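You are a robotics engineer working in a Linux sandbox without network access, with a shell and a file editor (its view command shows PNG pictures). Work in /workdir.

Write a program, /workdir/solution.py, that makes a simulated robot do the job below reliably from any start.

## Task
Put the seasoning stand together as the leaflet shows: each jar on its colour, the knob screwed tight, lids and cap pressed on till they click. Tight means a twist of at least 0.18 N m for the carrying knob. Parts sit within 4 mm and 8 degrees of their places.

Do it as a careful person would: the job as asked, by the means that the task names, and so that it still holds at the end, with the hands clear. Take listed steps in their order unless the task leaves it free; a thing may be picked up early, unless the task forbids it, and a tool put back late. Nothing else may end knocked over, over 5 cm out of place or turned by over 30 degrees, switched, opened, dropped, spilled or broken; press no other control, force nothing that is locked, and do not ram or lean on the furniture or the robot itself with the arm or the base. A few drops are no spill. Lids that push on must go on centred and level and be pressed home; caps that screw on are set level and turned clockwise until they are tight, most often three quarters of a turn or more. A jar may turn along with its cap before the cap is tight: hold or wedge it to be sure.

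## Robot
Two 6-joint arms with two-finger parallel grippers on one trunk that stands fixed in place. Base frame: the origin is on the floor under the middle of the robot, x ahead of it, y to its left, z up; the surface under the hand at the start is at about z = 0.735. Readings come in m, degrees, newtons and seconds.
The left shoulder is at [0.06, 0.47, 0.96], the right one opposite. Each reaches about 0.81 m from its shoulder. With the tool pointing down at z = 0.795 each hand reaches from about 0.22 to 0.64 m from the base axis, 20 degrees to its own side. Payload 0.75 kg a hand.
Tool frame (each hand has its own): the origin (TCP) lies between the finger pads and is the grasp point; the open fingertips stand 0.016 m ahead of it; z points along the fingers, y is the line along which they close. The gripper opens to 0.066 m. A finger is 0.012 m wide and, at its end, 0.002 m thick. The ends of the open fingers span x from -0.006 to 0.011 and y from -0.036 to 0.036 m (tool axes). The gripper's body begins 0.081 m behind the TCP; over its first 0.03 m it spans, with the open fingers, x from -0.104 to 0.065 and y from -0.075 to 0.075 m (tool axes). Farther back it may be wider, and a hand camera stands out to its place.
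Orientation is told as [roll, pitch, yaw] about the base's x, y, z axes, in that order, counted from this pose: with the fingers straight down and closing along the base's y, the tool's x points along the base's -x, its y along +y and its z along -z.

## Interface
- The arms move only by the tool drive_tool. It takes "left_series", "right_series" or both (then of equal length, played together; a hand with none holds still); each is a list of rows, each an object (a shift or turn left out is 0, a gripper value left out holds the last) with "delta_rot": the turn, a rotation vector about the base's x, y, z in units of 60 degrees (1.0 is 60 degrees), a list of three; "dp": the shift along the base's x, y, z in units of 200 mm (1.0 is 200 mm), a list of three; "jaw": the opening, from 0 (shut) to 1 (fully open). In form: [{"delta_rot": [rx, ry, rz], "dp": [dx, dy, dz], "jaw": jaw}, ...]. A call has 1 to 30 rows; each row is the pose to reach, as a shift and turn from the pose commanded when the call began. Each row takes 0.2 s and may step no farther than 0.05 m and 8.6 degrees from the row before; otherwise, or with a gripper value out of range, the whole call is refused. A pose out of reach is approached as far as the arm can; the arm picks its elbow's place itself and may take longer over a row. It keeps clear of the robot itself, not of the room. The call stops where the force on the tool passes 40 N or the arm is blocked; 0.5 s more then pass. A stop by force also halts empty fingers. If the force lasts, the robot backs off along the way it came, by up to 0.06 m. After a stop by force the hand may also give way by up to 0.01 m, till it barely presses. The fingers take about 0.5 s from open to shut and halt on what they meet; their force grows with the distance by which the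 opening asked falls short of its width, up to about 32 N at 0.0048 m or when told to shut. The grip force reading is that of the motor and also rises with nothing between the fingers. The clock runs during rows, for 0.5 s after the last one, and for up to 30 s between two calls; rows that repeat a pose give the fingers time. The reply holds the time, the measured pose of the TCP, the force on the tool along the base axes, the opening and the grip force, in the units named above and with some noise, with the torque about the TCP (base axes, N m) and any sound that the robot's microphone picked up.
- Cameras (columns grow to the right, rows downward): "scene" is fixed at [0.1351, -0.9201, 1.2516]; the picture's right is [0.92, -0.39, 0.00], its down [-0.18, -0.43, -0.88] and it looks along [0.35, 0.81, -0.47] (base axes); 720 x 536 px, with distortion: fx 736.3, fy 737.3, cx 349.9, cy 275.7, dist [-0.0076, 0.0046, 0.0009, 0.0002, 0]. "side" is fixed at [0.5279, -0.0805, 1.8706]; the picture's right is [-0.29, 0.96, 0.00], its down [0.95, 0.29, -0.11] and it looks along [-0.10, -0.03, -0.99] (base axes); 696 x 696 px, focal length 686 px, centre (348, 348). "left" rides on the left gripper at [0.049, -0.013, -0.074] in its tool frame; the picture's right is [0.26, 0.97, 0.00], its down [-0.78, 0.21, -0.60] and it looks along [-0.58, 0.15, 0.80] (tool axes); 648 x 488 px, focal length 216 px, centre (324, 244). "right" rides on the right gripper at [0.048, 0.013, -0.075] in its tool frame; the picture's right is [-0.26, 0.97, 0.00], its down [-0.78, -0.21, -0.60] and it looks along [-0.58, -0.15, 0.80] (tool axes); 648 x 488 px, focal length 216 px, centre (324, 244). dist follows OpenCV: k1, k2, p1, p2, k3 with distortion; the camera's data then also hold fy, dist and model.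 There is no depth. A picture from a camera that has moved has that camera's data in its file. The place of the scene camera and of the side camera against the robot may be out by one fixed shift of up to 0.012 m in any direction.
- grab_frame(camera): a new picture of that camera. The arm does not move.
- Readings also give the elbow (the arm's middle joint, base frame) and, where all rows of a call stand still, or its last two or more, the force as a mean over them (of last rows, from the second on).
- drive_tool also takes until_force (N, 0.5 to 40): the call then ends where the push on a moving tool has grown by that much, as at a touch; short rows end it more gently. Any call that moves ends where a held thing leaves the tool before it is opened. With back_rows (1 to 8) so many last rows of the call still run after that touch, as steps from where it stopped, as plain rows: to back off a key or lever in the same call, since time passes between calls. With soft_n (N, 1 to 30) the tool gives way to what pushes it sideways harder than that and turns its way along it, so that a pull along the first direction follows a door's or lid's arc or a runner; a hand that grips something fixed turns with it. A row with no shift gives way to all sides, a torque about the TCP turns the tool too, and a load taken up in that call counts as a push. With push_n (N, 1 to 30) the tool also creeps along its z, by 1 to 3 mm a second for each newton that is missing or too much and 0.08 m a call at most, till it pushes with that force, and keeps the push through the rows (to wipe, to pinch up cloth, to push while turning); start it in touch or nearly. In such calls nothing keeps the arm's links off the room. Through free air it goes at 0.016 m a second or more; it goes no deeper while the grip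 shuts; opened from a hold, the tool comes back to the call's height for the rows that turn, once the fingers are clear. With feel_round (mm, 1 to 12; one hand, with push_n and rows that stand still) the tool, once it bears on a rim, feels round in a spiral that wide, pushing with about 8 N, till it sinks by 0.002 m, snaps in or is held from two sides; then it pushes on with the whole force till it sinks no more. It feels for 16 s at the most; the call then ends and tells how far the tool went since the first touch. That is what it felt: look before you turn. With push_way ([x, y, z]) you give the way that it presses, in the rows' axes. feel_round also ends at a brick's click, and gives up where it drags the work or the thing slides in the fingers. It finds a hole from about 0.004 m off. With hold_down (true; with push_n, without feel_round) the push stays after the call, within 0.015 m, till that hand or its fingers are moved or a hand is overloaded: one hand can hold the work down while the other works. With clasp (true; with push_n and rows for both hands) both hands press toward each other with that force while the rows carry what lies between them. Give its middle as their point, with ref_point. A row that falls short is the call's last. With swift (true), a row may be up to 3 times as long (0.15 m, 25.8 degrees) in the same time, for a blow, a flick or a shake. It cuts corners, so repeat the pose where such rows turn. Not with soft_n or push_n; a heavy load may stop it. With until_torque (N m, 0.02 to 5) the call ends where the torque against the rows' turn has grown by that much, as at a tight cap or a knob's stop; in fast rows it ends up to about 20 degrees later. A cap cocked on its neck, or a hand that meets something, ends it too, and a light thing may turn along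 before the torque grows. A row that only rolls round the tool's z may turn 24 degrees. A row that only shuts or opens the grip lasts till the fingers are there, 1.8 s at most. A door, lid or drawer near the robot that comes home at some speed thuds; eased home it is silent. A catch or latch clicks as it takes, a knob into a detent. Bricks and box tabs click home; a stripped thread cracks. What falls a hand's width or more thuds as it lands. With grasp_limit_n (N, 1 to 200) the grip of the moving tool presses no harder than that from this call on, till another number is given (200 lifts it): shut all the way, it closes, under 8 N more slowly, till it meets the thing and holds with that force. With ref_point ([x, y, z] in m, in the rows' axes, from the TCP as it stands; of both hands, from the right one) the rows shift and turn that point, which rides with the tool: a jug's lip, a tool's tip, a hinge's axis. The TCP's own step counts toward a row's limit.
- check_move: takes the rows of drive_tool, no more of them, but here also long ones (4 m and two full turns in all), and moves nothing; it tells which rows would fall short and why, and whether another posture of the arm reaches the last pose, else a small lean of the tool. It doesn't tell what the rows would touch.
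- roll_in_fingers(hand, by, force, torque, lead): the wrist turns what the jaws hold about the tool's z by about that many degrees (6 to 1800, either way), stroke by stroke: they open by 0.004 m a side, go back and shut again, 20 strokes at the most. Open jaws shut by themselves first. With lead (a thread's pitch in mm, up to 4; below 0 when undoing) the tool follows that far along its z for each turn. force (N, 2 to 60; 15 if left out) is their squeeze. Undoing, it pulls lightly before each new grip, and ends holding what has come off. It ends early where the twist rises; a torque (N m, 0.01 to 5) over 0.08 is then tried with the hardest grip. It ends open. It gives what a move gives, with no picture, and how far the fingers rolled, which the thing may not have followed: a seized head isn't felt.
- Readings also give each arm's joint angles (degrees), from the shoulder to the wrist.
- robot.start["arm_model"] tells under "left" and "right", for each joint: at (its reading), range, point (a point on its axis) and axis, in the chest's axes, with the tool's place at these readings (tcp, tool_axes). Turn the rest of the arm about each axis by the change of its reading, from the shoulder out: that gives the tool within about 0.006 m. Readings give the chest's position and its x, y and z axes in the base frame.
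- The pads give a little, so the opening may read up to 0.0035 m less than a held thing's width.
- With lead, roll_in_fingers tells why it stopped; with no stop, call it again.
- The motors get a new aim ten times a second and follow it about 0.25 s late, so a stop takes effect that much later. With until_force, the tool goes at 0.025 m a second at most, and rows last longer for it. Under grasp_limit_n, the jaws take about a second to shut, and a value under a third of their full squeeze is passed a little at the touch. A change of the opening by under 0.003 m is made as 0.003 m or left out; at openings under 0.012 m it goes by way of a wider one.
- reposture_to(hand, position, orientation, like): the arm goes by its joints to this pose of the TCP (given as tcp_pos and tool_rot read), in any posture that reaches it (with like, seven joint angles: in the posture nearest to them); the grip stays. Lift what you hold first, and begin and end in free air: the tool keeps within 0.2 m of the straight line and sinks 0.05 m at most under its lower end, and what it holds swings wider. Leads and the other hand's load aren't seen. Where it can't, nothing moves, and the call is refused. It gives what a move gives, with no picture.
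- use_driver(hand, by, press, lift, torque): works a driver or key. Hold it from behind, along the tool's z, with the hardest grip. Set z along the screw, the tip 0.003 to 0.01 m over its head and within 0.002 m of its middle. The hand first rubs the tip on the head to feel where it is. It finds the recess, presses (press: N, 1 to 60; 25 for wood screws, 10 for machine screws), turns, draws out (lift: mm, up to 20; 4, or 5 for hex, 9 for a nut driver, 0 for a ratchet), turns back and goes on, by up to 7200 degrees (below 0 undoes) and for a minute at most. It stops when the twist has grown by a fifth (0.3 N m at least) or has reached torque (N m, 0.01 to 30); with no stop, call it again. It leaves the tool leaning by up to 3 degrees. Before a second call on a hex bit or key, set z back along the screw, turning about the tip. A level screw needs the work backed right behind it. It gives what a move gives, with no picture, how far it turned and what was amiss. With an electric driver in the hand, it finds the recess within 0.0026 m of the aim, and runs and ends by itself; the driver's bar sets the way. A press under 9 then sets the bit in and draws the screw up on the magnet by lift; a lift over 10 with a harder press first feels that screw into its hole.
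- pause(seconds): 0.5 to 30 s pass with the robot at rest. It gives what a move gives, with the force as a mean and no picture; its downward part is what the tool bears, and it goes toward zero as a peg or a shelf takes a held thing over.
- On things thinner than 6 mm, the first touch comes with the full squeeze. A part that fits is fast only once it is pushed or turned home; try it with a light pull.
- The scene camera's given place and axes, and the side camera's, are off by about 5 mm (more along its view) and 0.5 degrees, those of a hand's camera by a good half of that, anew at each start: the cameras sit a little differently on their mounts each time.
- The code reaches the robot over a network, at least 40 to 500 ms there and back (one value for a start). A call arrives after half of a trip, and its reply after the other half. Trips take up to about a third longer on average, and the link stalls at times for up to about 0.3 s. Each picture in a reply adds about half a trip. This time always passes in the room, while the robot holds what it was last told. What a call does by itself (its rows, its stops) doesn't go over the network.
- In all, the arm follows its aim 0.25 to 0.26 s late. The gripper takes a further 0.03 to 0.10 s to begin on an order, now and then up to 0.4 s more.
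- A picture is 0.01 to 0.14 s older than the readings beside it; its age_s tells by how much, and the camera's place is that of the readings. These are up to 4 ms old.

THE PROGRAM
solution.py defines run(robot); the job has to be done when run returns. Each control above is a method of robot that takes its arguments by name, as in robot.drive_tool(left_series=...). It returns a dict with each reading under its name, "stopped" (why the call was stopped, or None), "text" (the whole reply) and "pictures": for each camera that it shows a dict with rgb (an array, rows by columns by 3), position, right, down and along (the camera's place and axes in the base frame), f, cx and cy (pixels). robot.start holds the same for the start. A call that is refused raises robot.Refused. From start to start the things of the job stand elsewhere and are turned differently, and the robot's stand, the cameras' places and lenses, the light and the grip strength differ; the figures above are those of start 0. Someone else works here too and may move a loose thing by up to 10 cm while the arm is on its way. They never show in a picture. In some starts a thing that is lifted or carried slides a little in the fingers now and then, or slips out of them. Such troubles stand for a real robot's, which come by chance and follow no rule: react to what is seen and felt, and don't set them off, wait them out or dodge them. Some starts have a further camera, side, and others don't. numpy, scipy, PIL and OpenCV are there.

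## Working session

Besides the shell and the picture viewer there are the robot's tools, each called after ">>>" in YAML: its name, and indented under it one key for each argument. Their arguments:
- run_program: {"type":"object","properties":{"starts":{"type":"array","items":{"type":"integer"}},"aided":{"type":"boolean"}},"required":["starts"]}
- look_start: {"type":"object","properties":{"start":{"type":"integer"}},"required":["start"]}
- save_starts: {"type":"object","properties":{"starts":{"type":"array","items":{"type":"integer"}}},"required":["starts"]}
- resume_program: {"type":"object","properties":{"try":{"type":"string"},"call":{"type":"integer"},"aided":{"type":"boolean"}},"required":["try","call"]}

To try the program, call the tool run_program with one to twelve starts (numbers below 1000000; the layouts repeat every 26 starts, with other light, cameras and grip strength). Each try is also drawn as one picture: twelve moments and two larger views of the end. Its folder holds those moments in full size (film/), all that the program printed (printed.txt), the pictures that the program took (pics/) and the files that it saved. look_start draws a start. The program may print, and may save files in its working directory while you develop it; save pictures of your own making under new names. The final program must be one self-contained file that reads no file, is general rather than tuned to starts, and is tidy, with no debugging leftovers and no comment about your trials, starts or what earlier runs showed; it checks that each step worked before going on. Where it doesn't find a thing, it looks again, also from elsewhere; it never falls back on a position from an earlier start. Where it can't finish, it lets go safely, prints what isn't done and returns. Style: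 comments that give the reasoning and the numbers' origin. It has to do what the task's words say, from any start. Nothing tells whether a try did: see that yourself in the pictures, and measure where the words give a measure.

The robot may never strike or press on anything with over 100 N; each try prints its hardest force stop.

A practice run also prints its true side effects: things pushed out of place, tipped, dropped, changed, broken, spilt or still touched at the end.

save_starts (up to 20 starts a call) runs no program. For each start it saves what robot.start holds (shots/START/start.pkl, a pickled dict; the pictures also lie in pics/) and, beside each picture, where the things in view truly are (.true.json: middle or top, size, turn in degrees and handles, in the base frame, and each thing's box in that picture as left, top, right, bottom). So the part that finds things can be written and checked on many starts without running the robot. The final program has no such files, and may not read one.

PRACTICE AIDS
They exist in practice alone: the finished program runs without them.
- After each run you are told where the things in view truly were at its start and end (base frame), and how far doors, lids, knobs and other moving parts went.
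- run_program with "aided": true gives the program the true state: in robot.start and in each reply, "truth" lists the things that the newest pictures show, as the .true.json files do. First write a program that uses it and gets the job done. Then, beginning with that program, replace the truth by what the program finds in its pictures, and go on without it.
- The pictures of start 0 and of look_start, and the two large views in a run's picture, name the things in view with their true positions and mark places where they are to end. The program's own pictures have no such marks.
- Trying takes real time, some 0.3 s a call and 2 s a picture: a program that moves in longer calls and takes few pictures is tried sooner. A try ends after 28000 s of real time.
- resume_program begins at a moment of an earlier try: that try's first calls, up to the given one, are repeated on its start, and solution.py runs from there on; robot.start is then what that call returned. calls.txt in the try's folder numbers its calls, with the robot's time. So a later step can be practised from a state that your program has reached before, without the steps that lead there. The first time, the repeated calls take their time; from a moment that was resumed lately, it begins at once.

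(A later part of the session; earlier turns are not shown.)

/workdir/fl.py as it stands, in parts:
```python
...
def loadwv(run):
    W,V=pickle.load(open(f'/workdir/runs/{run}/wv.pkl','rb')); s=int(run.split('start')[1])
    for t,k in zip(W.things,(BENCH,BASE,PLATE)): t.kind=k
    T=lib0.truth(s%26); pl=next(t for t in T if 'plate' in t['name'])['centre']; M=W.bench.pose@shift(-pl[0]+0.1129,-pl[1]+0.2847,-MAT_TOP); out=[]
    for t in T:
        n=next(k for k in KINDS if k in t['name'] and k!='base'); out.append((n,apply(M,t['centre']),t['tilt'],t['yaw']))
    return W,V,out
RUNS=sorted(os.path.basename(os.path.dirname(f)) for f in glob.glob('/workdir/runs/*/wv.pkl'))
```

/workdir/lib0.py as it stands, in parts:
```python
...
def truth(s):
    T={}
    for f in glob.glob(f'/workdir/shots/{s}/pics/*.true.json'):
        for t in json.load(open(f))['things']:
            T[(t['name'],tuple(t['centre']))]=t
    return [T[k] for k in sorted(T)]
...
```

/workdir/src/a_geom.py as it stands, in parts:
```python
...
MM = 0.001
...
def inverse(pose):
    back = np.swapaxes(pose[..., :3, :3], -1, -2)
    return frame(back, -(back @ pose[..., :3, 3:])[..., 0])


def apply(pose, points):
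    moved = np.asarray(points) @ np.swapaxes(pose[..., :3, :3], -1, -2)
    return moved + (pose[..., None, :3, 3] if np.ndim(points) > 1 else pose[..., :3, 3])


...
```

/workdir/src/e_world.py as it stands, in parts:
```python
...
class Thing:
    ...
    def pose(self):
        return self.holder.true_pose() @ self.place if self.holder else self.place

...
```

```bash
cd /workdir && cat src/g_grip.py src/h_hand.py src/i_screw.py src/j_find.py
```

```text
# ---------------------------------------------------------------- choosing grips
# Neither arm reaches everything, and parts may lie on their side. So a part may have to be set down
# on the way, and taken again differently or by the other hand.

# The tool's pose in the part's frame, the width between the fingers, and what speaks against it.
Grip = namedtuple("Grip", "pose width cost")
SPINS = frame(rot_z(np.arange(24) * 15 * DEG))
BACK_OFF = 45 * MM  # along the fingers, to come free of a part
HOVER = 10 * MM


class Spot:
    """Where a part is let go: a pose on another thing, and the mouths (thing, point) that its foot passes on the way."""

    def __init__(self, on, offset, mouths=()):
        self.on, self.offset, self.mouths = on, offset, mouths

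    @property
    def pose(self):
        return self.on.pose @ self.offset

    @property
    def lift(self):
        """How far the part has to rise to be free."""
        return max([apply(on.pose, point)[2] - self.pose[2, 3] for on, point in self.mouths], default=15 * MM) + HOVER


def grips_of(kind, places, pitches=range(-70, 71, 7)):
    """Grips at (point, bearing of the pitch, width, cost), at each pitch at which the hand clears the part."""
    found = []
    for point, bearing, width, cost in places:
        for pitch in pitches:
            pose = pointing(np.array(point) * MM, bearing * DEG, pitch * DEG) @ shift(*-GRIP_POINT)
            balls = hand_balls((width + 6) * MM)
            if (distance_to(kind, np.eye(4), apply(pose, balls[:, :3])) - balls[:, 3]).min() > 0.5 * MM:
                found.append(Grip(pose, width * MM, cost + (pitch / 90) ** 2))
    return found


def on_axis(*places):
    return [((0, 0, height), 0, width, cost) for height, width, cost in places]


GRIPS = {
    SPACER: grips_of(SPACER, on_axis((19, 22, 0))),
    KNOB: grips_of(KNOB, on_axis((79, 33.6, 0), (50, 15.6, 0.2)), range(-90, 91, 10)),
    JAR: grips_of(JAR, on_axis((58, 50, 0), (42, 50, 0.1), (65, 50, 0.3))),
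    LID: grips_of(LID, on_axis((19.5, 14.2, 0))),
    POT: grips_of(POT, on_axis((55, 25.5, 0), (66, 22.7, 0.3))),
    CAP: grips_of(CAP, on_axis((12.5, 30, 0))),
    SPOON: grips_of(SPOON, [((0, 0, 61), bearing, 12, 0) for bearing in range(0, 360, 15)]),
    # The plate is taken between a jar's hole and its end: from that far out it can be turned finely on the stud.
    PLATE: grips_of(PLATE, [((x, y, 4), bearing, 42.5, 0) for x in (-35, 35) for y in (-103.7, 103.7)
                            for bearing in (0, 180)], range(-45, 46, 5)),
}


def spins_of(kind):
    return SPINS[:1] if kind in (PLATE, SPOON) else SPINS


def squared(kind, pose):
    """A round part's pose, spun about its axis so that one of its grips closes level."""
    if kind in (PLATE, SPOON):
        return pose
    axis = pose[:3, 2]
    across = unit(np.cross(axis, UP if abs(axis[2]) < 0.995 else [1, 0, 0]))
    return frame(np.array([np.cross(across, axis), across, axis]).T, pose[:3, 3])


def posture_costs(arm, tools, lift):
    """What speaks against the arm taking each pose, lifting from it and backing off: infinite if it can't."""
    q = arm.joints_for(np.stack([tools, shift(0, 0, lift) @ tools, tools @ shift(0, 0, -BACK_OFF)]))
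    room, bend = leeway(q).min(0), (q[..., 2] - CRANK).min(0).clip(DEG)
    tilt = np.arccos(-tools[..., 2, 2].clip(-1, 1))
    # A nearly straight elbow magnifies the motors' tremor.
    cost = ((tilt / (60 * DEG)) ** 2 + (22 * DEG / bend) ** 2 + 0.3 * (q[0, ..., 5] / (90 * DEG)) ** 2
            + 0.3 * (q[0, ..., 3] / (45 * DEG)) ** 2 + np.exp(-room.clip(0) / (4 * DEG)))
    return np.where(room > 0, cost, np.inf)


def crowding(world, thing, tools, width, spot):
    """What the neighbours have against each tool pose, and the opening that suits it best."""
    stations = tools[:, None] @ frame(pos=np.outer([0, 0.25, 0.6, 1], [0, 0, -BACK_OFF]))
    lifted = frame(pos=np.outer([0.4, 1], [0, 0, spot.lift])) @ tools[:, None]
    loaded = clearance(world, lifted, hand_balls(width), [thing]).min(1)
    costs, openings = [], np.minimum(width + np.array([16, 9]) * MM, FULLY_OPEN)
    for opening, narrow in zip(openings, (0, 0.25)):
        room = np.minimum(clearance(world, stations, hand_balls(opening), [thing]).min(1), loaded)
        costs.append(np.where(room > 1 * MM, narrow + (4.5 * MM / room.clip(1 * MM)) ** 2, np.inf))
    return np.min(costs, 0), openings[np.argmin(costs, 0)]


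def best_hold(world, thing, arm, grip, spot):
    """The cost of a grip at a spot, with the tool's pose in the part's frame and the opening."""
    poses = spins_of(thing.kind) @ grip.pose
    costs = posture_costs(arm, spot.pose @ poses, spot.lift)
    order = [k for k in np.argsort(costs) if np.isfinite(costs[k])]
    best = np.inf, poses[0], FULLY_OPEN
    for batch in (order[:3], order[3:9], order[9:]):
        if batch and costs[batch[0]] < best[0] - 0.2:
            more, openings = crowding(world, thing, spot.pose @ poses[batch], grip.width, spot)
            k = np.argmin(costs[batch] + more)
            best = min(best, (costs[batch[k]] + more[k], poses[batch[k]], openings[k]), key=lambda hold: hold[0])
    return best


def plan_move(world, thing, goal, stops, barred=()):
    """The cheapest chain of up to three moves to the goal, by way of the spots that stops() lists.

    Gives the first move (arm, grip, opening, where to) and the chain's cost. The neighbours are costly to
    check, so that is done only for the chain that seems best, till the best is one that has been checked.
    """
    choices = [(arm, grip) for arm in world.arms for grip in GRIPS[thing.kind]]
    tools = spins_of(thing.kind) @ np.array([grip.pose for grip in GRIPS[thing.kind]])[:, None]
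    own = np.array([grip.cost + 1.5 + 3 * barred.count((arm, id(grip))) for arm, grip in choices])
    spots, holds = [Spot(thing, inverse(thing.pose) @ squared(thing.kind, thing.pose), thing.mouths), goal], {}
    costs = np.zeros((0, len(choices)))
    for lap in range(2):
        costs = np.vstack([costs] + [np.concatenate([posture_costs(arm, spot.pose @ tools, spot.lift).min(1)
                                                     for arm in world.arms]) for spot in spots[len(costs):]])
        while True:
            edges = (costs[:, None] + costs[None] + own).min(2)
            np.fill_diagonal(edges, 0)
            chains = edges[0][:, None] + edges + edges[:, 1]
            a, b = np.unravel_index(chains.argmin(), chains.shape)
            chain = list(dict.fromkeys([0, a, b, 1]))
            moves = [(i, j, np.argmin(costs[i] + costs[j] + own)) for i, j in zip(chain, chain[1:])]
            unchecked = [(k, g) for i, j, g in moves for k in (i, j) if (k, g) not in holds]
            if not unchecked or not np.isfinite(chains[a, b]):
                break
            for k, g in unchecked:
                holds[k, g] = best_hold(world, thing, *choices[g], spots[k])
                costs[k, g] = holds[k, g][0]
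        if chains[a, b] < 4.5 or lap:
            break
        spots += stops()
    if not np.isfinite(chains[a, b]):
        return None
    (_, j, g), (arm, grip) = moves[0], choices[moves[0][2]]
    return Move(arm, grip, inverse(thing.pose) @ spots[0].pose @ holds[0, g][1], holds[0, g][2], spots[j], chains[a, b])


Move = namedtuple("Move", "arm grip tool opening to cost")


def parking_spots(world, thing):
    """Free places on the bare table between the robot and the mat."""
    found = []
    ways = [np.eye(3)]
    if thing.pose[2, 2] < 0.5:
        ways += [rot_z(bearing * DEG) @ rot_y(np.arccos(thing.pose[2, 2])) for bearing in range(0, 360, 45)]
    for x, y, rot in itertools.product((0.29, 0.335), np.arange(-0.24, 0.25, 0.06), ways):
        points = apply(frame(rot), thing.kind.skin - thing.kind.middle)
        pose = frame(rot, [x, y, TABLE_TOP - points[:, 2].min()]) @ shift(*-thing.kind.middle)
        others = [other for other in world.known() if other is not thing]
        if min(distance_to(other.kind, other.pose, apply(pose, thing.kind.skin)).min() for other in others) > 20 * MM:
            found.append(Spot(world.bench, inverse(world.bench.pose) @ squared(thing.kind, pose)))
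    return found


# ---------------------------------------------------------------- taking and setting down

class Missed(Exception):
    """A part isn't where it was thought to be, or didn't go where it should."""


def free_move(world, arm, pose):
    if travel(world, arm, pose):
        raise Missed(f"the {arm.side} hand met something on its way")


def rest(world, arm):
    """Out of the other hand's way, high over the arm's own end of the table."""
    pose = pointing([0.27, world.bench.pose[1, 3] + np.sign(SHOULDERS[arm.side][1]) * 0.38, 0.99], 0, 0)
    if np.linalg.norm(difference(pose, arm.true_pose())[:3]) > 30 * MM:
        free_move(world, arm, pose)


def pivot_doubt(thing, amount):
    """A held part swings most easily about the line along which the fingers close."""
    tool = thing.holder.true_pose()
    rates = carry(apply(tool, GRIP_POINT), thing.middle)
    return rates @ spread([amount, amount / 3, amount], np.array([1, 3, 1]) * DEG * amount / MM, tool[:3, :3]) @ rates.T


def check(world, arm, thing, *others):
    """Look at a part, which has to be about where it is expected."""
    if arm.held is thing and arm.width < arm.held_width - 4 * MM:
        raise Missed(f"the {thing.name} slipped out of the fingers")
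    view = world.look(arm, *others, thing)
    if view.fits[thing].share < 0.5:
        world.doubt(thing, pivot_doubt(thing, 2.5 * MM) if thing.holder else spread(2.5 * MM, 3 * DEG))
        if world.measure(view, thing).share < 0.5:
            raise Missed(f"the {thing.name} isn't seen where it was")
    return view


def take(world, thing, move, lift=None):
    """Come up to a part along the fingers, looking on the way, grip it and lift it free."""
    arm = move.arm

    def tool(back=0.0):
        return thing.pose @ move.tool @ shift(0, 0, -back)

    rest(world, world.other(arm))
    arm.opening = move.opening
    free_move(world, arm, tool(BACK_OFF))
    for back in (22 * MM, 0):
        check(world, arm, thing)
        glide(arm, tool(back))
    check(world, arm, thing)
    settle(arm, tool())
    lift = Spot(thing, np.eye(4), thing.mouths).lift if lift is None else lift
    arm.grip(0)
    if abs(arm.width - move.grip.width) > 6 * MM:
        raise Missed(f"the fingers didn't close on the {thing.name} as they should")
    # The fingers have pushed the part to their middle.
    pose = arm.true_pose()
    aside = apply(inverse(pose) @ tool(), GRIP_POINT)[1]
    world.put(thing, frame(pos=-aside * pose[:3, 1]) @ thing.pose, spread(0.8 * MM, 1 * DEG), arm)
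    arm.held, arm.held_width, thing.mouths = thing, arm.width, ()
    arm.drive.weigh(0.6)
    if thing in world.stand:
        world.stand.remove(thing)
    if lift:
        glide(arm, shift(0, 0, lift) @ pose)
    world.doubt(thing, pivot_doubt(thing, 1 * MM))
    check(world, arm, thing)


class Carry:
    """A part in a hand on its way to a spot."""

    def __init__(self, world, thing, move):
        self.world, self.thing, self.arm, self.spot = world, thing, move.arm, move.to
        _, hold, self.opening = best_hold(world, thing, self.arm, Grip(inverse(thing.place), move.grip.width, 0), self.spot)
        self.spin = hold @ thing.place

    def tool(self, foot):
        """The tool's pose that has the part square to its spot, with its foot at a point."""
        return frame((self.spot.pose @ self.spin)[:3, :3], foot) @ inverse(self.thing.place)

    def look(self, shaken=0.15 * MM):
        self.world.doubt(self.thing, pivot_doubt(self.thing, shaken))
        self.world.jostle(shaken / 2)
        return check(self.world, self.arm, self.thing, *{self.spot.on} - {self.world.bench, self.world.base})

    def settle(self, foot, within, **options):
        return settle(self.arm, self.tool(foot), self.thing.place[:3, 3], np.array([within, within, 1.3 * MM]), **options)

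    def sink(self, foot):
        """A small step down, with as few of the big joints as will do."""
        inch(self.arm, self.tool(foot), self.thing.place[:3, 3], np.array([0.5, 0.5, 1.5]) * MM, 2.5 * MM, touching=True)

    def approach(self):
        free_move(self.world, self.arm, self.tool(self.spot.pose[:3, 3] + self.spot.lift * UP))
        self.look(1 * MM)

    def enter(self, on, point):
        """Bring the foot into a mouth. The arm is too coarse to be sure of that, so it pecks till it is in."""
        def off():
            return self.thing.pose[:3, 3] - apply(on.pose, point)

        for attempt in range(12):
            aside = 0.1 * MM * attempt * rot_z(2.4 * attempt)[0]
            n0 = self.world.robot.n
            for _ in range(3):
                self.settle(apply(on.pose, point) + aside + 2.5 * MM * UP, 0.6 * MM, tries=4)
                if attempt and _ == 0 and np.linalg.norm((off() - aside)[:2]) < 0.7 * MM:
                    break
                self.look()
                if np.linalg.norm((off() - aside)[:2]) < 0.8 * MM:
                    break
            before = off() / MM
            self.sink(apply(on.pose, point) + aside - 4 * MM * UP)
            mid = off() / MM
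            if -2.5 * MM < off()[2] < -0.5 * MM:
                self.sink(apply(on.pose, point) + aside - 5.5 * MM * UP)
            self.look(0.7 * MM)
            print('   peck', attempt, self.world.robot.n, self.world.robot.n - n0, before, mid, off() / MM, np.arcsin(self.thing.pose[:2, 2]) / DEG)
            if off()[2] < -2 * MM:
                return
            glide(self.arm, self.tool(apply(on.pose, point) + 3.5 * MM * UP), touching=True)
        raise Missed(f"the {self.thing.name} doesn't go in")

    def lower(self, foot=None):
        glide(self.arm, self.tool(self.spot.pose[:3, 3] if foot is None else foot), pace=6 * MM, touching=True)

    def let_go(self, fall=0.0):
        arm, thing = self.arm, self.thing
        pose = shift(0, 0, -fall) @ thing.pose
        arm.grip(self.opening)
        arm.drive.weigh(0)
        self.world.put(thing, pose, spread(1 * MM, 1.5 * DEG))
        self.world.jostle(0.5 * MM)
        arm.held, thing.mouths = None, self.spot.mouths
        glide(arm, arm.true_pose() @ shift(0, 0, -BACK_OFF))
        check(self.world, arm, thing)


# ---------------------------------------------------------------- screwing the knob

LEAD = 1 * MM  # an M6 thread
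TWIST = 0.25  # N m: safely over the 0.18 that is asked


class Wrench:
    """A hand that turns the knob stroke by stroke. It can't reach there upright, so it swings round the stud."""
    OPENING = 47 * MM

    def __init__(self, world, knob):
        self.world, self.knob = world, knob
        self.home = world.base.pose[:2, 3]
        spins, options = np.arange(-180, 180, 10) * DEG, []
        for arm, grip in itertools.product(world.arms, GRIPS[KNOB]):
            if grip.width > 30 * MM and abs(grip.pose[2, 2]) > 0.7:
                tools = shift(*self.home, MAT_TOP + PLATE_TOP * MM) @ frame(rot_z(spins)) @ grip.pose
                costs = posture_costs(arm, tools, 5 * MM)
                for first, count in itertools.product(range(len(spins)), range(5, 17)):
                    worst = np.take(costs, range(first, first + count), mode="wrap").max()
                    options.append((worst + 16 / count, spins[first], (count - 1) * 10 * DEG, arm, grip))
        _, self.low, span, self.arm, self.grip = min(options, key=lambda option: option[0])
        self.high = self.low + span

    def tool(self, angle):
        """The hand draws the base back toward where it lay, or it would creep away over the strokes."""
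        stud = self.world.base.pose[:2, 3]
        return frame(rot_z(angle), [*stud + np.clip(self.home - stud, -1 * MM, 1 * MM), self.knob.pose[2, 3]]) @ self.grip.pose

    def sweep(self, start, end, step, press=0.0, **options):
        angles = np.linspace(start, end, int(abs(end - start) / step) + 2)[1:]
        poses = shift(0, 0, -press) @ np.array([self.tool(angle) for angle in angles])
        return self.arm.follow(self.arm.joints_for(poses), **options)

    def angle(self):
        spin, middle = (self.arm.true_pose() @ inverse(self.grip.pose))[:3, :3], (self.low + self.high) / 2
        return middle + wrap(np.arctan2(spin[1, 0], spin[0, 0]) - middle)

    def stroke(self):
        """Grip, turn clockwise, let go and look. Gives whether the twist rose."""
        world, arm, knob = self.world, self.arm, self.knob
        if self.angle() < self.high - 5 * DEG:
            self.sweep(self.angle(), self.high, 6 * DEG)
        settle(arm, self.tool(self.high), tries=3)
        arm.grip(0)
        # The loose base turns along from 0.3 N m on. So the last turns are slow, and press it onto the mat.
        late = knob.pose[2, 3] - MAT_TOP < (PLATE_TOP + 2) * MM
        stopped = self.sweep(self.high, self.low, (3 if late else 6) * DEG, (7 if late else 1) * MM,
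                             touching=True, until_torque=TWIST)
        print('   stroke', world.robot.n, 'went %d' % ((self.high - self.angle()) / DEG), 'Mz', arm.reply[arm.side + '_moment'][2], arm.force, end=' ')
        sunk = LEAD * (self.high - self.angle()) / (2 * np.pi)
        arm.grip(self.OPENING)
        knob.place = shift(0, 0, -sunk) @ knob.place
        world.doubt(knob, spread(0.15 * MM, 0.1 * DEG))
        world.doubt(world.plate, spread(0.1 * MM, [0, 0, 0.2 * DEG]))
        world.jostle(2 * MM if stopped else 1 * MM, 4 * DEG if stopped else 0.6 * DEG)
        check(world, arm, knob)
        print(rel(world, knob), '|', rel(world, world.plate)[-8:], '|', rel(world, world.base))
        return bool(stopped) and "torque" in stopped


def screw(world, knob):
    """Turn the knob down till the twist rises at the very start of a stroke, just as it did in the one before."""
    wrench, was_tight = Wrench(world, knob), False
    arm = wrench.arm
    rest(world, world.other(arm))
    arm.opening = wrench.OPENING
    free_move(world, arm, wrench.tool(wrench.high) @ shift(0, 0, -BACK_OFF))
    check(world, arm, knob)
    glide(arm, wrench.tool(wrench.high))
    for _ in range(int(10 * 2 * np.pi / (wrench.high - wrench.low))):  # six turns should do
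        tight = wrench.stroke()
        if tight and was_tight and wrench.high - wrench.angle() < 25 * DEG:
            glide(arm, arm.true_pose() @ shift(0, 0, -BACK_OFF))
            return
        was_tight = tight
    raise Missed("the knob doesn't get tight")


# ---------------------------------------------------------------- finding things

def grid(x0, x1, y0, y1, step):
    return np.array([(x, y, 0) for x in np.arange(x0, x1, step) for y in np.arange(y0, y1, step)])


def outline_scores(view, solids, shifts, most):
    """How well the solids' edges lie on the picture's after each of many small shifts."""
    points, tangents = visible_edges(view, solids, [], most=most)
    if len(points) < 8:
        return np.zeros(len(shifts))
    along = view.project(points + 1e-4 * tangents) - view.project(points)
    ways = np.round(np.arctan2(along[:, 1], along[:, 0]) / (np.pi / 8)).astype(int) % 8
    pixels = view.project(points + shifts[:, None])
    x, y = np.moveaxis((pixels + 0.5).clip(0, view.size - 1).astype(int), -1, 0)
    return (view.edge_map[y, x, ways] * view.inside(pixels)).mean(1)


def find_bench(view):
    """The mat's pose in the scene camera's picture, wherever it lies within the arms' reach."""
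    best = []
    for angle in np.arange(-6, 7, 2) * DEG:
        pose, shifts = frame(rot_z(angle), [0.48, 0, MAT_TOP]), grid(-0.12, 0.12, -0.3, 0.3, 5 * MM)
        scores = outline_scores(view, [(shape, pose) for shape in BENCH.seen + BASE.seen], shifts, 150)
        best.append((scores.max(), shift(*shifts[scores.argmax()]) @ pose))
    return max(best, key=lambda found: found[0])[1]


def viewpoint(world, point, away=0.2):
    """The arm and pose that point at a place from so far away with least strain. There the fingers don't hide it."""
    options = []
    for arm in world.arms:
        way = point - SHOULDERS[arm.side]
        poses = np.array([pointing(point, np.arctan2(way[1], way[0]) * share, tilt * DEG) @ shift(0, 0, -away)
                          for share in (0.4, 0.7, 1) for tilt in range(0, 51, 5)])
        costs = posture_costs(arm, poses, 0) + np.where(clearance(world, poses, hand_balls(FULLY_OPEN)) < FAR, 9, 0)
        options.append((costs.min(), arm.side, arm, poses[costs.argmin()]))
    return min(options)[2:]


def look_round(world, points):
    """Pictures of places (x, y) from above, all placed by the bench as it is known in the end."""
    stations, views = [viewpoint(world, np.r_[point, MAT_TOP]) for point in points], []
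    for arm in dict.fromkeys(arm for arm, _ in stations):
        rest(world, world.other(arm))
        arm.opening = FULLY_OPEN
        for pose in (pose for user, pose in stations if user is arm):
            free_move(world, arm, pose)
            view = world.look(arm)
            views.append((view, inverse(world.bench.pose) @ view.pose))
    for view, pose in views:
        view.pose = world.bench.pose @ pose
    return [view for view, _ in views]


def survey(world):
    bench = world.bench
    bench.place = find_bench(View(world.robot.start["pictures"]["scene"]))
    world.doubt(bench, spread([20 * MM, 20 * MM, 0], [0, 0, 1 * DEG]))
    world.put(world.base, bench.pose, spread([3 * MM, 3 * MM, 0], [0, 0, 1 * DEG]))
    world.put(world.plate, bench.pose @ shift(*np.array(RAILS) * MM), spread([3 * MM, 3 * MM, 0.5 * MM], [0, 0, 1 * DEG]))
    places = [(-60, 40), (-60, 260), (110, 260), (110, 60), (110, -80), (-90, -80), (-90, -240), (-90, -400),
              (90, -400), (90, -240)]
    return look_round(world, [apply(bench.pose, [x * MM, y * MM, 0])[:2] for x, y in places])
```

```bash
cd /workdir && for f in zdev.py xlib.py x5.py x6.py x7.py rp.py fl.py mont.py mk.sh dev.py ed.py; do echo "#### $f"; cat $f; done
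```

```text
#### zdev.py


# ================= development harness =================
import pickle,time,os,traceback
np.set_printoptions(linewidth=200,suppress=True,precision=1)
SC=np.r_[[MM]*3,[DEG]*3]
class Rec:
    def __init__(s,robot): s.r=robot; s.start=robot.start; s.Refused=robot.Refused; s.n=0; s.log=[]; s.truth=robot.start.get('truth'); s.t0=time.time()
    def __getattr__(s,k):
        if k.startswith('__'): raise AttributeError(k)
        def call(**kw):
            out=getattr(s.r,k)(**kw); s.n+=1
            if out.get('truth'): s.truth=out['truth']
            s.log.append((s.n,k,kw,{a:b for a,b in out.items() if a!='pictures'}))
            if out.get('stopped'): print('   [%d] STOP'%s.n,out['stopped'])
            for l in out.get('text','').split('\n'):
                if k!='grab_frame' and not any(l.startswith(p) for p in ('t:','left_','right_','chest','left joints','right joints','stopped','stops so far')) and l.strip(): print('   [%d] >'%s.n,l[:300])
            return out
        return call
def overlay(W,view,things,k=1.5):
    im=cv2.resize(view.rgb[...,::-1],None,fx=k,fy=k,interpolation=cv2.INTER_CUBIC)
    for t,col in zip(things,[(255,255,0),(255,0,255),(0,255,255),(0,0,255),(0,255,0)]*9):
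        P,T=visible_edges(view,t.seen(),W.covers(view,t),spacing=5)
        for u in (view.project(P)+0.5)*k-0.5: cv2.circle(im,(int(u[0]*16),int(u[1]*16)),13,col,-1,cv2.LINE_AA,4)
    return im
def snap(W,view,tag=''):
    im=overlay(W,view,list(view.fits)); cv2.putText(im,'%d %s '%(W.robot.n,tag)+' '.join('%s %.2f'%(t.name,f.share) for t,f in view.fits.items()),(5,22),0,0.7,(255,255,255),2)
    cv2.imwrite('s%04d.jpg'%W.robot.n,im[:560],[1,88])
def save(W,name):
    r=W.robot
    for o in [W]+W.arms: o.robot=None
    pickle.dump((r.n,dict(cov=W.cov,stand=[t.name for t in W.stand]),[{k:(v.name if isinstance(v,Thing) else v.__dict__ if isinstance(v,Drive) else v) for k,v in a.__dict__.items()} for a in W.arms],[{k:(v.side if isinstance(v,Arm) else v.name if isinstance(v,Thing) else [(o.name,p) for o,p in v] if k=='mouths' else v) for k,v in t.__dict__.items() if k!='kind'} for t in W.things]),open(name+'.state','wb'))
    for o in [W]+W.arms: o.robot=r
    print('== saved',name,'at call',r.n)
KINDS=dict(bench=BENCH,base=BASE,plate=PLATE,spacer=SPACER,knob=KNOB,sugar=JAR,chilli=JAR,pickle=JAR,peanut=JAR,lid=LID,pot=POT,cap=CAP,spoon=SPOON)
def restore(robot,path):
    n,w,arms,things=pickle.load(open(path,'rb')); W=World.__new__(World); W.__dict__.update(w); W.robot=robot; robot.n=n; W.rng=np.random.default_rng(0); W.arms=[]; W.things=[]
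    for d in arms:
        a=Arm.__new__(Arm); a.__dict__.update(d); a.robot=robot; W.arms.append(a); a.drive=Drive(a.side,a.q)
        if 'drive' in d: a.drive.__dict__.update(d['drive'])
    W.left,W.right=W.arms
    for d in things: t=Thing.__new__(Thing); t.__dict__.update(d); t.kind=KINDS[t.name.split()[0]]; t.holder=t.holder and getattr(W,t.holder); W.things.append(t)
    W.bench,W.base,W.plate=W.things[:3]; W.stand=[named(W,n) for n in W.stand]
    for t in W.things: t.mouths=[(named(W,o),p) for o,p in t.mouths]
    for a in W.arms: a.held=a.held and named(W,a.held)
    return W
def named(W,n): return next(t for t in W.things if t.name==n)
def from_truth(W,T):
    pl=next(t for t in T if 'plate' in t['name'])['centre']
    W.put(W.bench,shift(pl[0]-0.1129,pl[1]-0.2847,MAT_TOP),spread([2*MM,2*MM,0],[0,0,0.3*DEG])); W.put(W.base,W.bench.pose,spread([2*MM,2*MM,0],[0,0,0.3*DEG])); cnt={}
    for t in sorted(T,key=lambda t:-t['centre'][1]):
        n=next(k for k in KINDS if k in t['name'] and k!='base'); kind=KINDS[n]
        if n in('lid','spoon'): cnt[n]=cnt.get(n,0)+1; n+=' %d'%cnt[n]
        th=W.plate if n=='plate' else W.add(n,kind); c=np.array(t['centre'])
        W.put(th,shift(c[0],c[1],t['foot_top_z'][0]) if t['tilt']<5 else frame(rot_z((t['yaw']+90)*DEG)@rot_y(t['tilt']*DEG),c)@shift(0,0,-kind.height/2),spread([2*MM,2*MM,0.4*MM],[0.3*DEG,0.3*DEG,0.3*DEG if kind is PLATE else 0]) if t['tilt']<5 else spread(2*MM,3*DEG))
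def tell(W,n):
    for t in W.robot.truth:
        if n in t['name']: print('    truth',t['name'],np.array(t['centre'])/MM,'tilt',t['tilt'],'yaw',t['yaw'])
_look=World.look
def _look2(W,a,*th):
    v=_look(W,a,*th); snap(W,v); return v
World.look=_look2
def inhand(t):
    p=t.place; return 'foot %s axis %s'%(p[:3,3]/MM,np.arcsin(p[:3,2])/DEG)
def rel(W,t):
    p=inverse(W.base.pose if t is not W.base else W.bench.pose)@t.pose; return '%s foot %s tilt %s'%(t.name,p[:3,3]/MM,np.arcsin(p[:2,2])/DEG)+(' yaw %.1f'%(np.arctan2(p[1,0],p[0,0])/DEG) if t.kind in (PLATE,SPOON,BASE) else '')
def desc(t,m):
    if m is None: return 'NONE'
    T=t.pose@m.tool; q=m.arm.joints_for(T); gp=apply(m.grip.pose,GRIP_POINT)
    return '%s: %s at%s pitch %d q%s op %d cost %.1f to %s z%.1f'%(t.name,m.arm.side,(gp/MM).round(),round(np.arcsin(-m.grip.pose[2,0])/DEG),(q/DEG).round(),m.opening/MM,m.cost,(m.to.pose[:3,3]/MM).round(),m.to.pose[2,2])
def run(robot):
    R=Rec(robot)
    try: main(R)
    except Exception: print(traceback.format_exc())
    pickle.dump(R.log,open('log.pkl','wb')); print('calls',R.n,'real',round(time.time()-R.t0),'cpu',round(time.process_time()))
#### xlib.py
def mm(*v): return np.array(v,float)*MM
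def job(W,t,goal,fall=0,release=True,stops=None):
    m=plan_move(W,t,goal,stops or (lambda:parking_spots(W,t))); print(W.robot.n,desc(t,m))
    take(W,t,m); print('  held',W.robot.n,inhand(t),m.arm.width)
    c=Carry(W,t,m); c.approach()
    if release or m.to is not goal:
        for on,p in m.to.mouths: c.enter(on,p)
        c.lower(); c.let_go(fall if m.to is goal else 0); print('  done',W.robot.n,rel(W,t),'|',rel(W,W.base))
        if m.to is goal: W.stand.append(t)
    return c if m.to is goal else job(W,t,goal,fall,release,stops)
def begin(R):
    W=World(R); from_truth(W,R.truth); B=W.bench
    for a,sg in ((W.left,-1),(W.right,1)):
        rest(W,W.other(a))
        for p,b in (([0.40,B.pose[1,3]-sg*0.08,0.96],40),([0.40,B.pose[1,3]-sg*0.2,0.93],10)): travel(W,a,pointing(p,sg*b*DEG,5*DEG)); W.look(a)
    return W
def through(W,at,fall): return Spot(W.base,shift(*mm(*at,FLOOR+fall)),[(W.plate,mm(*at,5)),(W.base,mm(*at,BASE_TOP))])
#### x5.py
def main(R):
    W=restore(R,'/workdir/runs/012_start1/first.state'); B=W.base; t=named(W,'knob'); W.stand.append(t); a=W.right
    W.jostle(2*MM,4*DEG); W.look(a,t)
    glide(a,a.true_pose()@shift(0,0,-BACK_OFF))
    screw(W,t); save(W,'knob')
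    for n in ('peanut','pickle','chilli','sugar'):
        job(W,named(W,n),through(W,WELLS[n],4),4*MM)
    save(W,'jars')
#### x6.py
def trial(W,t,on,z0,z1):
    R=W.robot
    goal=Spot(on,shift(0,0,z0*MM),[(on,mm(0,0,z0))])
    c=job(W,t,goal,release=False); a=c.arm
    def say(tag): 
        p=inverse(on.pose)@t.pose; print(' ',R.n,tag,'foot',p[:3,3]/MM,'tilt',np.arcsin(p[:2,2])/DEG,'F',a.force.round(),'lag',(backward(a.side,a.drive.pose)-a.q-a.drive.lead(a.q))/DEG)
    for _ in range(2):
        ok=c.settle(apply(on.pose,mm(0,0,z0+3)),0.7*MM,tries=3); c.look(); say('hover %s'%ok)
    save(W,'hover')
    for z in range(z0,z1-1,-3):
        c.sink(apply(on.pose,mm(0,0,z))); say('sink %d'%z)
    c.look(0.7*MM); say('look'); tell(W,on.name)
    q=a.q
    for F in (3,6,10,14,18,22,26,30):
        st=a.push(q,t.place[:3,3],-F*UP); say('push %d'%F)
        if st: break
    c.look(0.7*MM); say('look')
    a.push(a.q,t.place[:3,3],0*UP); say('relax')
    c.let_go(); say('free'); print([ (x['name'],x['centre'],x['foot_top_z'],x['tilt']) for x in R.truth if np.linalg.norm(np.array(x['centre'][:2])-on.pose[:2,3])<0.03])
def main(R):
    W=begin(R); B=W.base
    s0=abs(R.start['right_tcp_pos'][0]-0.3739)<0.002
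    if s0:
        cap=W.add('cap',CAP); W.put(cap,shift(0.6283,-0.0677,MAT_TOP),spread([2*MM,2*MM,0.4*MM],[0.3*DEG,0.3*DEG,0]))
        pot=named(W,'pot'); job(W,pot,Spot(W.bench,inverse(W.bench.pose)@shift(0.345,-0.13,TABLE_TOP)))
        W.stand.remove(pot)
        trial(W,cap,pot,72,48)
    else:
        jar=min([t for t in W.things if t.kind is JAR and t.pose[2,2]>0.99],key=lambda t:np.linalg.norm(t.pose[:2,3]-[0.42,-0.33]))
        lids=sorted([t for t in W.things if t.kind is LID and t.pose[2,2]>0.99],key=lambda t:np.linalg.norm(t.pose[:2,3]-[0.2,-0.45]))
        trial(W,lids[0],jar,74,56)
#### x7.py
def dump(W,views,name):
    pickle.dump(dict(views=[dict(rgb=v.rgb,f=v.f,centre=v.centre,pose=v.pose,side=v.arm.side,mount=v.arm.mount,shares={t.name:f.share for t,f in v.fits.items()}) for v in views],things={t.name:t.pose for t in W.known()},truth=W.robot.start.get('truth')),open(name+'.views','wb'))
def main(R):
    W=World(R); V=survey(W); dump(W,V,'survey')
    print(' '.join('%s%d/%d'%(v.arm.side[0],v.fits[W.bench].share*100,v.fits[W.base].share*100) for v in V),W.bench.pose[:2,3]/MM)
#### rp.py
from dev import *
import dev,lib0,json,os,time
exec(open('/workdir/zdev.py').read(),dev.__dict__); dev.World.look=dev._look
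from dev import *
def pic(d,n,cam):
    p=json.load(open(f'{d}/pics/{n:03d}_{cam}.json')); p['rgb']=cv2.imread(f'{d}/pics/{n:03d}_{cam}.png')[...,::-1]; return p
class Replay:
    "gives the logged pictures in turn; moves only advance to the readings of the next picture"
    def __init__(s,run):
        s.d=d='/workdir/runs/'+run; s.L=pickle.load(open(d+'/log.pkl','rb')); s.n=0
        s.start=pickle.load(open(d+'/start.pkl','rb')) if os.path.exists(d+'/start.pkl') else None
        s.shots=[l for l in s.L if l[1]=='grab_frame']
        s.num=dict(zip([l[0] for l in s.shots],sorted(k for k in (int(os.path.basename(f).split('_')[0]) for f in glob.glob(d+'/pics/*.json') if 'true' not in f) if k)))
    def goto(s,W,l):
        a=getattr(W,l[2]['camera']); a.read([m for m in s.L if m[0]<l[0] and m[1]=='drive_tool' and a.side+'_series' in m[2]][-1][3]); s.n=l[0]; return a
    def grab_frame(s,camera): return {'pictures':{camera:pic(s.d,s.num[s.n],camera)}}
def start_of(R):
    # readings at the start were not logged: take the camera's place as the tool's
    st=dict(R.L[0][3]); st['pictures']={c:pic(R.d,0,c) for c in ('left','right','scene')}; return st
def replay_survey(run):
    R=Replay(run); R.start=start_of(R)
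    for side in ('left','right'):   # seat the camera on the first picture of that hand instead
        l=next(l for l in R.shots if l[2]['camera']==side); R.start['pictures'][side]=pic(R.d,R.num[l[0]],side)
        R.start.update({k:v for k,v in [m for m in R.L if m[0]<l[0] and m[1]=='drive_tool' and side+'_series' in m[2]][-1][3].items() if k.startswith(side)})
    W=World(R)
    def lr(W,P):
        V=[]
        for l in R.shots[:10]:
            v=W.look(R.goto(W,l)); V.append((v,inverse(W.bench.pose)@v.pose))
        for v,p in V: v.pose=W.bench.pose@p
        raise StopIteration([v for v,_ in V if v.placed])
    dev.look_round=lr
    try: survey(W)
    except StopIteration as e: return W,e.args[0]
if __name__=='__main__':
  for run in sys.argv[1:]:
    t0=time.time(); W,V=replay_survey(run)
    print(run,' '.join('%s%d/%d/%d'%(v.arm.side[0],*[v.fits[t].share*100 for t in W.things[:3]]) for v in V),W.bench.pose[:2,3]/MM,'%.0fs'%(time.time()-t0))
    for v in V: v.arm=v.fits=None
    W.robot=W.left.robot=W.right.robot=None
    pickle.dump((W,V),open(f'/workdir/runs/{run}/wv.pkl','wb'))
#### fl.py
from rp import *
def loadwv(run):
    W,V=pickle.load(open(f'/workdir/runs/{run}/wv.pkl','rb')); s=int(run.split('start')[1])
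    for t,k in zip(W.things,(BENCH,BASE,PLATE)): t.kind=k
    T=lib0.truth(s%26); pl=next(t for t in T if 'plate' in t['name'])['centre']; M=W.bench.pose@shift(-pl[0]+0.1129,-pl[1]+0.2847,-MAT_TOP); out=[]
    for t in T:
        n=next(k for k in KINDS if k in t['name'] and k!='base'); out.append((n,apply(M,t['centre']),t['tilt'],t['yaw']))
    return W,V,out
RUNS=sorted(os.path.basename(os.path.dirname(f)) for f in glob.glob('/workdir/runs/*/wv.pkl'))
#### mont.py
import sys,glob,cv2,numpy as np
d=sorted(glob.glob('/workdir/runs/'+sys.argv[1]+'*'))[-1]; fs=sorted(glob.glob(d+'/s*.jpg'))
sel=eval(sys.argv[2]) if len(sys.argv)>2 else None
if isinstance(sel,slice): fs=fs[sel]
elif isinstance(sel,tuple): fs=[f for f in fs if sel[0]<=int(f[-8:-4])<=sel[1]]
elif sel: fs=[f for f in fs if int(f[-8:-4]) in sel]
n=int(sys.argv[3]) if len(sys.argv)>3 else 3
ims=[cv2.imread(f) for f in fs]; print(len(ims)); ims+=[0*ims[0]]*(-len(ims)%n)
M=np.vstack([np.hstack(ims[i:i+n]) for i in range(0,len(ims),n)]); k=min(1,1800/M.shape[1],1800/M.shape[0])
cv2.imwrite('/workdir/v/a.png',cv2.resize(M,None,fx=k,fy=k,interpolation=cv2.INTER_AREA))
#### mk.sh
#!/bin/bash
cd /workdir; cat src/[a-y]_*.py zdev.py "$@" > solution.py; python -m py_compile solution.py && wc -l solution.py
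#### dev.py
import pickle,sys,glob
for f in sorted(glob.glob('/workdir/src/[a-y]_*.py')): exec(compile(open(f).read(),f,'exec'))
np.set_printoptions(linewidth=200,suppress=True,precision=2)
#### ed.py
def sub(p,*pairs):
    p='/workdir/'+p; s=open(p).read()
    for a,b in zip(pairs[::2],pairs[1::2]):
        assert a in s,(p,a)
        s=s.replace(a,b)
    open(p,'w').write(s)
def between(p,a,b,new):
    p='/workdir/'+p; s=open(p).read(); i=s.index(a); j=s.index(b,i) if b else len(s)
    open(p,'w').write(s[:i]+new+s[j:])
```

View /workdir/start0/pics/000_scene.png

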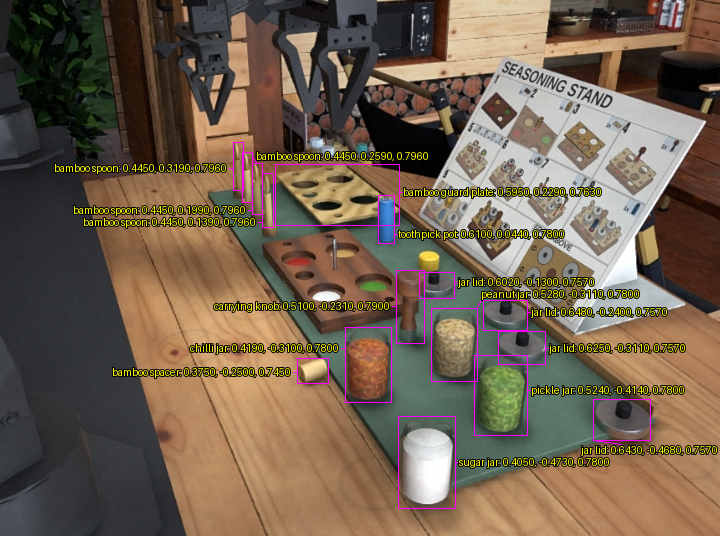

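```bash
cd /workdir && cat lib0.py && ls runs && python - <<'E'
from fl import *
print(RUNS)
W,V,T=loadwv(RUNS[0])
for t in T: print(t)
import lib0
print(lib0.truth(2)[:3])
E
```

```text
import pickle, cv2, numpy as np, json,glob
def load(s): return pickle.load(open(f'/workdir/shots/{s}/start.pkl','rb'))
def truth(s):
    T={}
    for f in glob.glob(f'/workdir/shots/{s}/pics/*.true.json'):
        for t in json.load(open(f))['things']:
            T[(t['name'],tuple(t['centre']))]=t
    return [T[k] for k in sorted(T)]
def proj(p,X):
    d=np.asarray(X,float)-p['position']
    x=d@p['right'];y=d@p['down'];z=d@p['along']
    x=x/z;y=y/z
    if 'dist' in p:
        k1,k2,p1,p2,k3=p['dist'];r=x*x+y*y;g=1+k1*r+k2*r*r+k3*r**3
        x,y=x*g+2*p1*x*y+p2*(r+2*x*x),y*g+p1*(r+2*y*y)+2*p2*x*y
    return np.stack([p['f']*x+p['cx'],p.get('fy',p['f'])*y+p['cy']],-1)
def ortho(p,z,x0=0.25,x1=0.8,y0=-0.6,y1=0.6,res=0.001):
    xs=np.arange(x1,x0,-res);ys=np.arange(y1,y0,-res)
    X=np.stack(list(np.meshgrid(xs,ys,indexing='ij'))+[np.full((len(xs),len(ys)),z)],-1)
    uv=proj(p,X).astype(np.float32)
    return cv2.remap(np.ascontiguousarray(p['rgb'][...,::-1]),uv[...,0],uv[...,1],cv2.INTER_CUBIC)
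004_start0
005_start0
005_start20
005_start8
006_start0
007_start8
008_start1
008_start8
009_start1
009_start20
009_start8
010_start1
010_start25
010_start9
011_start1
011_start25
011_start9
012_start1
013_start1
014_start0
014_start1
014_start20
015_start54
015_start56
015_start58
015_start59
015_start62
015_start65
015_start66
015_start67
015_start68
015_start69
015_start70
015_start75
['015_start54', '015_start56', '015_start58', '015_start59', '015_start62', '015_start65', '015_start66', '015_start67', '015_start68', '015_start69', '015_start70', '015_start75']
('plate', array([0.6, 0.3, 0.8]), 0, -90.0)
('spacer', array([ 0.4, -0.2,  0.8]), 0, 29.0)
('spoon', array([0.4, 0.2, 0.8]), 0, -90.0)
('spoon', array([0.4, 0.3, 0.8]), 0, -90.0)
('spoon', array([0.4, 0.4, 0.8]), 0, -90.0)
('spoon', array([0.4, 0.4, 0.8]), 0, -90.0)
('knob', array([ 0.5, -0.1,  0.8]), 0, -90.0)
('chilli', array([ 0.4, -0.2,  0.8]), 0, -21.0)
('lid', array([ 0.6, -0. ,  0.8]), 0, -176.0)
('lid', array([ 0.6, -0.4,  0.8]), 0, -136.0)
('lid', array([ 0.6, -0.2,  0.8]), 0, -90.0)
('lid', array([ 0.6, -0.1,  0.8]), 0, -90.0)
('peanut', array([ 0.5, -0.2,  0.8]), 0, 160.0)
('pickle', array([ 0.5, -0.3,  0.8]), 0, -161.0)
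('sugar', array([ 0.3, -0.3,  0.8]), 90, -95.0)
('pot', array([0.6, 0.1, 0.8]), 0, -74.0)
[{'name': 'bamboo guard plate', 'centre': [0.595, 0.329, 0.763], 'size': [0.25, 0.14, 0.005], 'yaw': -90.0, 'tilt': 0, 'foot_top_z': [0.761, 0.766], 'box': [335, 252, 446, 303]}, {'name': 'bamboo spacer', 'centre': [0.377, -0.146, 0.75], 'size': [0.022, 0.022, 0.03], 'yaw': 29.0, 'tilt': 0, 'foot_top_z': [0.735, 0.765], 'box': [169, 137, 192, 155]}, {'name': 'bamboo spoon', 'centre': [0.445, 0.239, 0.796], 'size': [0.026, 0.012, 0.103], 'yaw': -90.0, 'tilt': 0, 'foot_top_z': [0.745, 0.848], 'box': [376, 223, 395, 252]}]
```

```bash
cd /workdir && export OMP_NUM_THREADS=1 OPENBLAS_NUM_THREADS=1 && python - <<'E'
from fl import *
W,V,T=loadwv('015_start58')
ims=[v.rgb[...,::-1] for v in V]; ims+=[0*ims[0]]*(12-len(ims))
M=np.vstack([np.hstack(ims[i:i+3]) for i in range(0,12,3)])
cv2.imwrite('v/a.png',cv2.resize(M,None,fx=0.9,fy=0.9,interpolation=cv2.INTER_AREA))
for v in V: print((apply(inverse(W.bench.pose),v.eye)/MM).round(), v.pose[:3,2].round(2))
E
```

```text
[-159.  -59.  248.] [ 0.6  0.5 -0.6]
[-30. -48. 228.] [ 0.8  0.5 -0.5]
[ -29. -150.  244.] [ 0.8  0.3 -0.5]
[-165. -134.  267.] [ 0.6  0.4 -0.7]
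[-176. -269.  268.] [ 0.7  0.2 -0.7]
[-152. -393.  274.] [ 0.6 -0.1 -0.8]
[ -20. -391.  259.] [ 0.7 -0.1 -0.7]
[ -18. -266.  261.] [ 0.7  0.1 -0.7]
[-142.  284.  268.] [ 0.6 -0.3 -0.8]
[-16. 292. 253.] [ 0.8 -0.2 -0.6]
```

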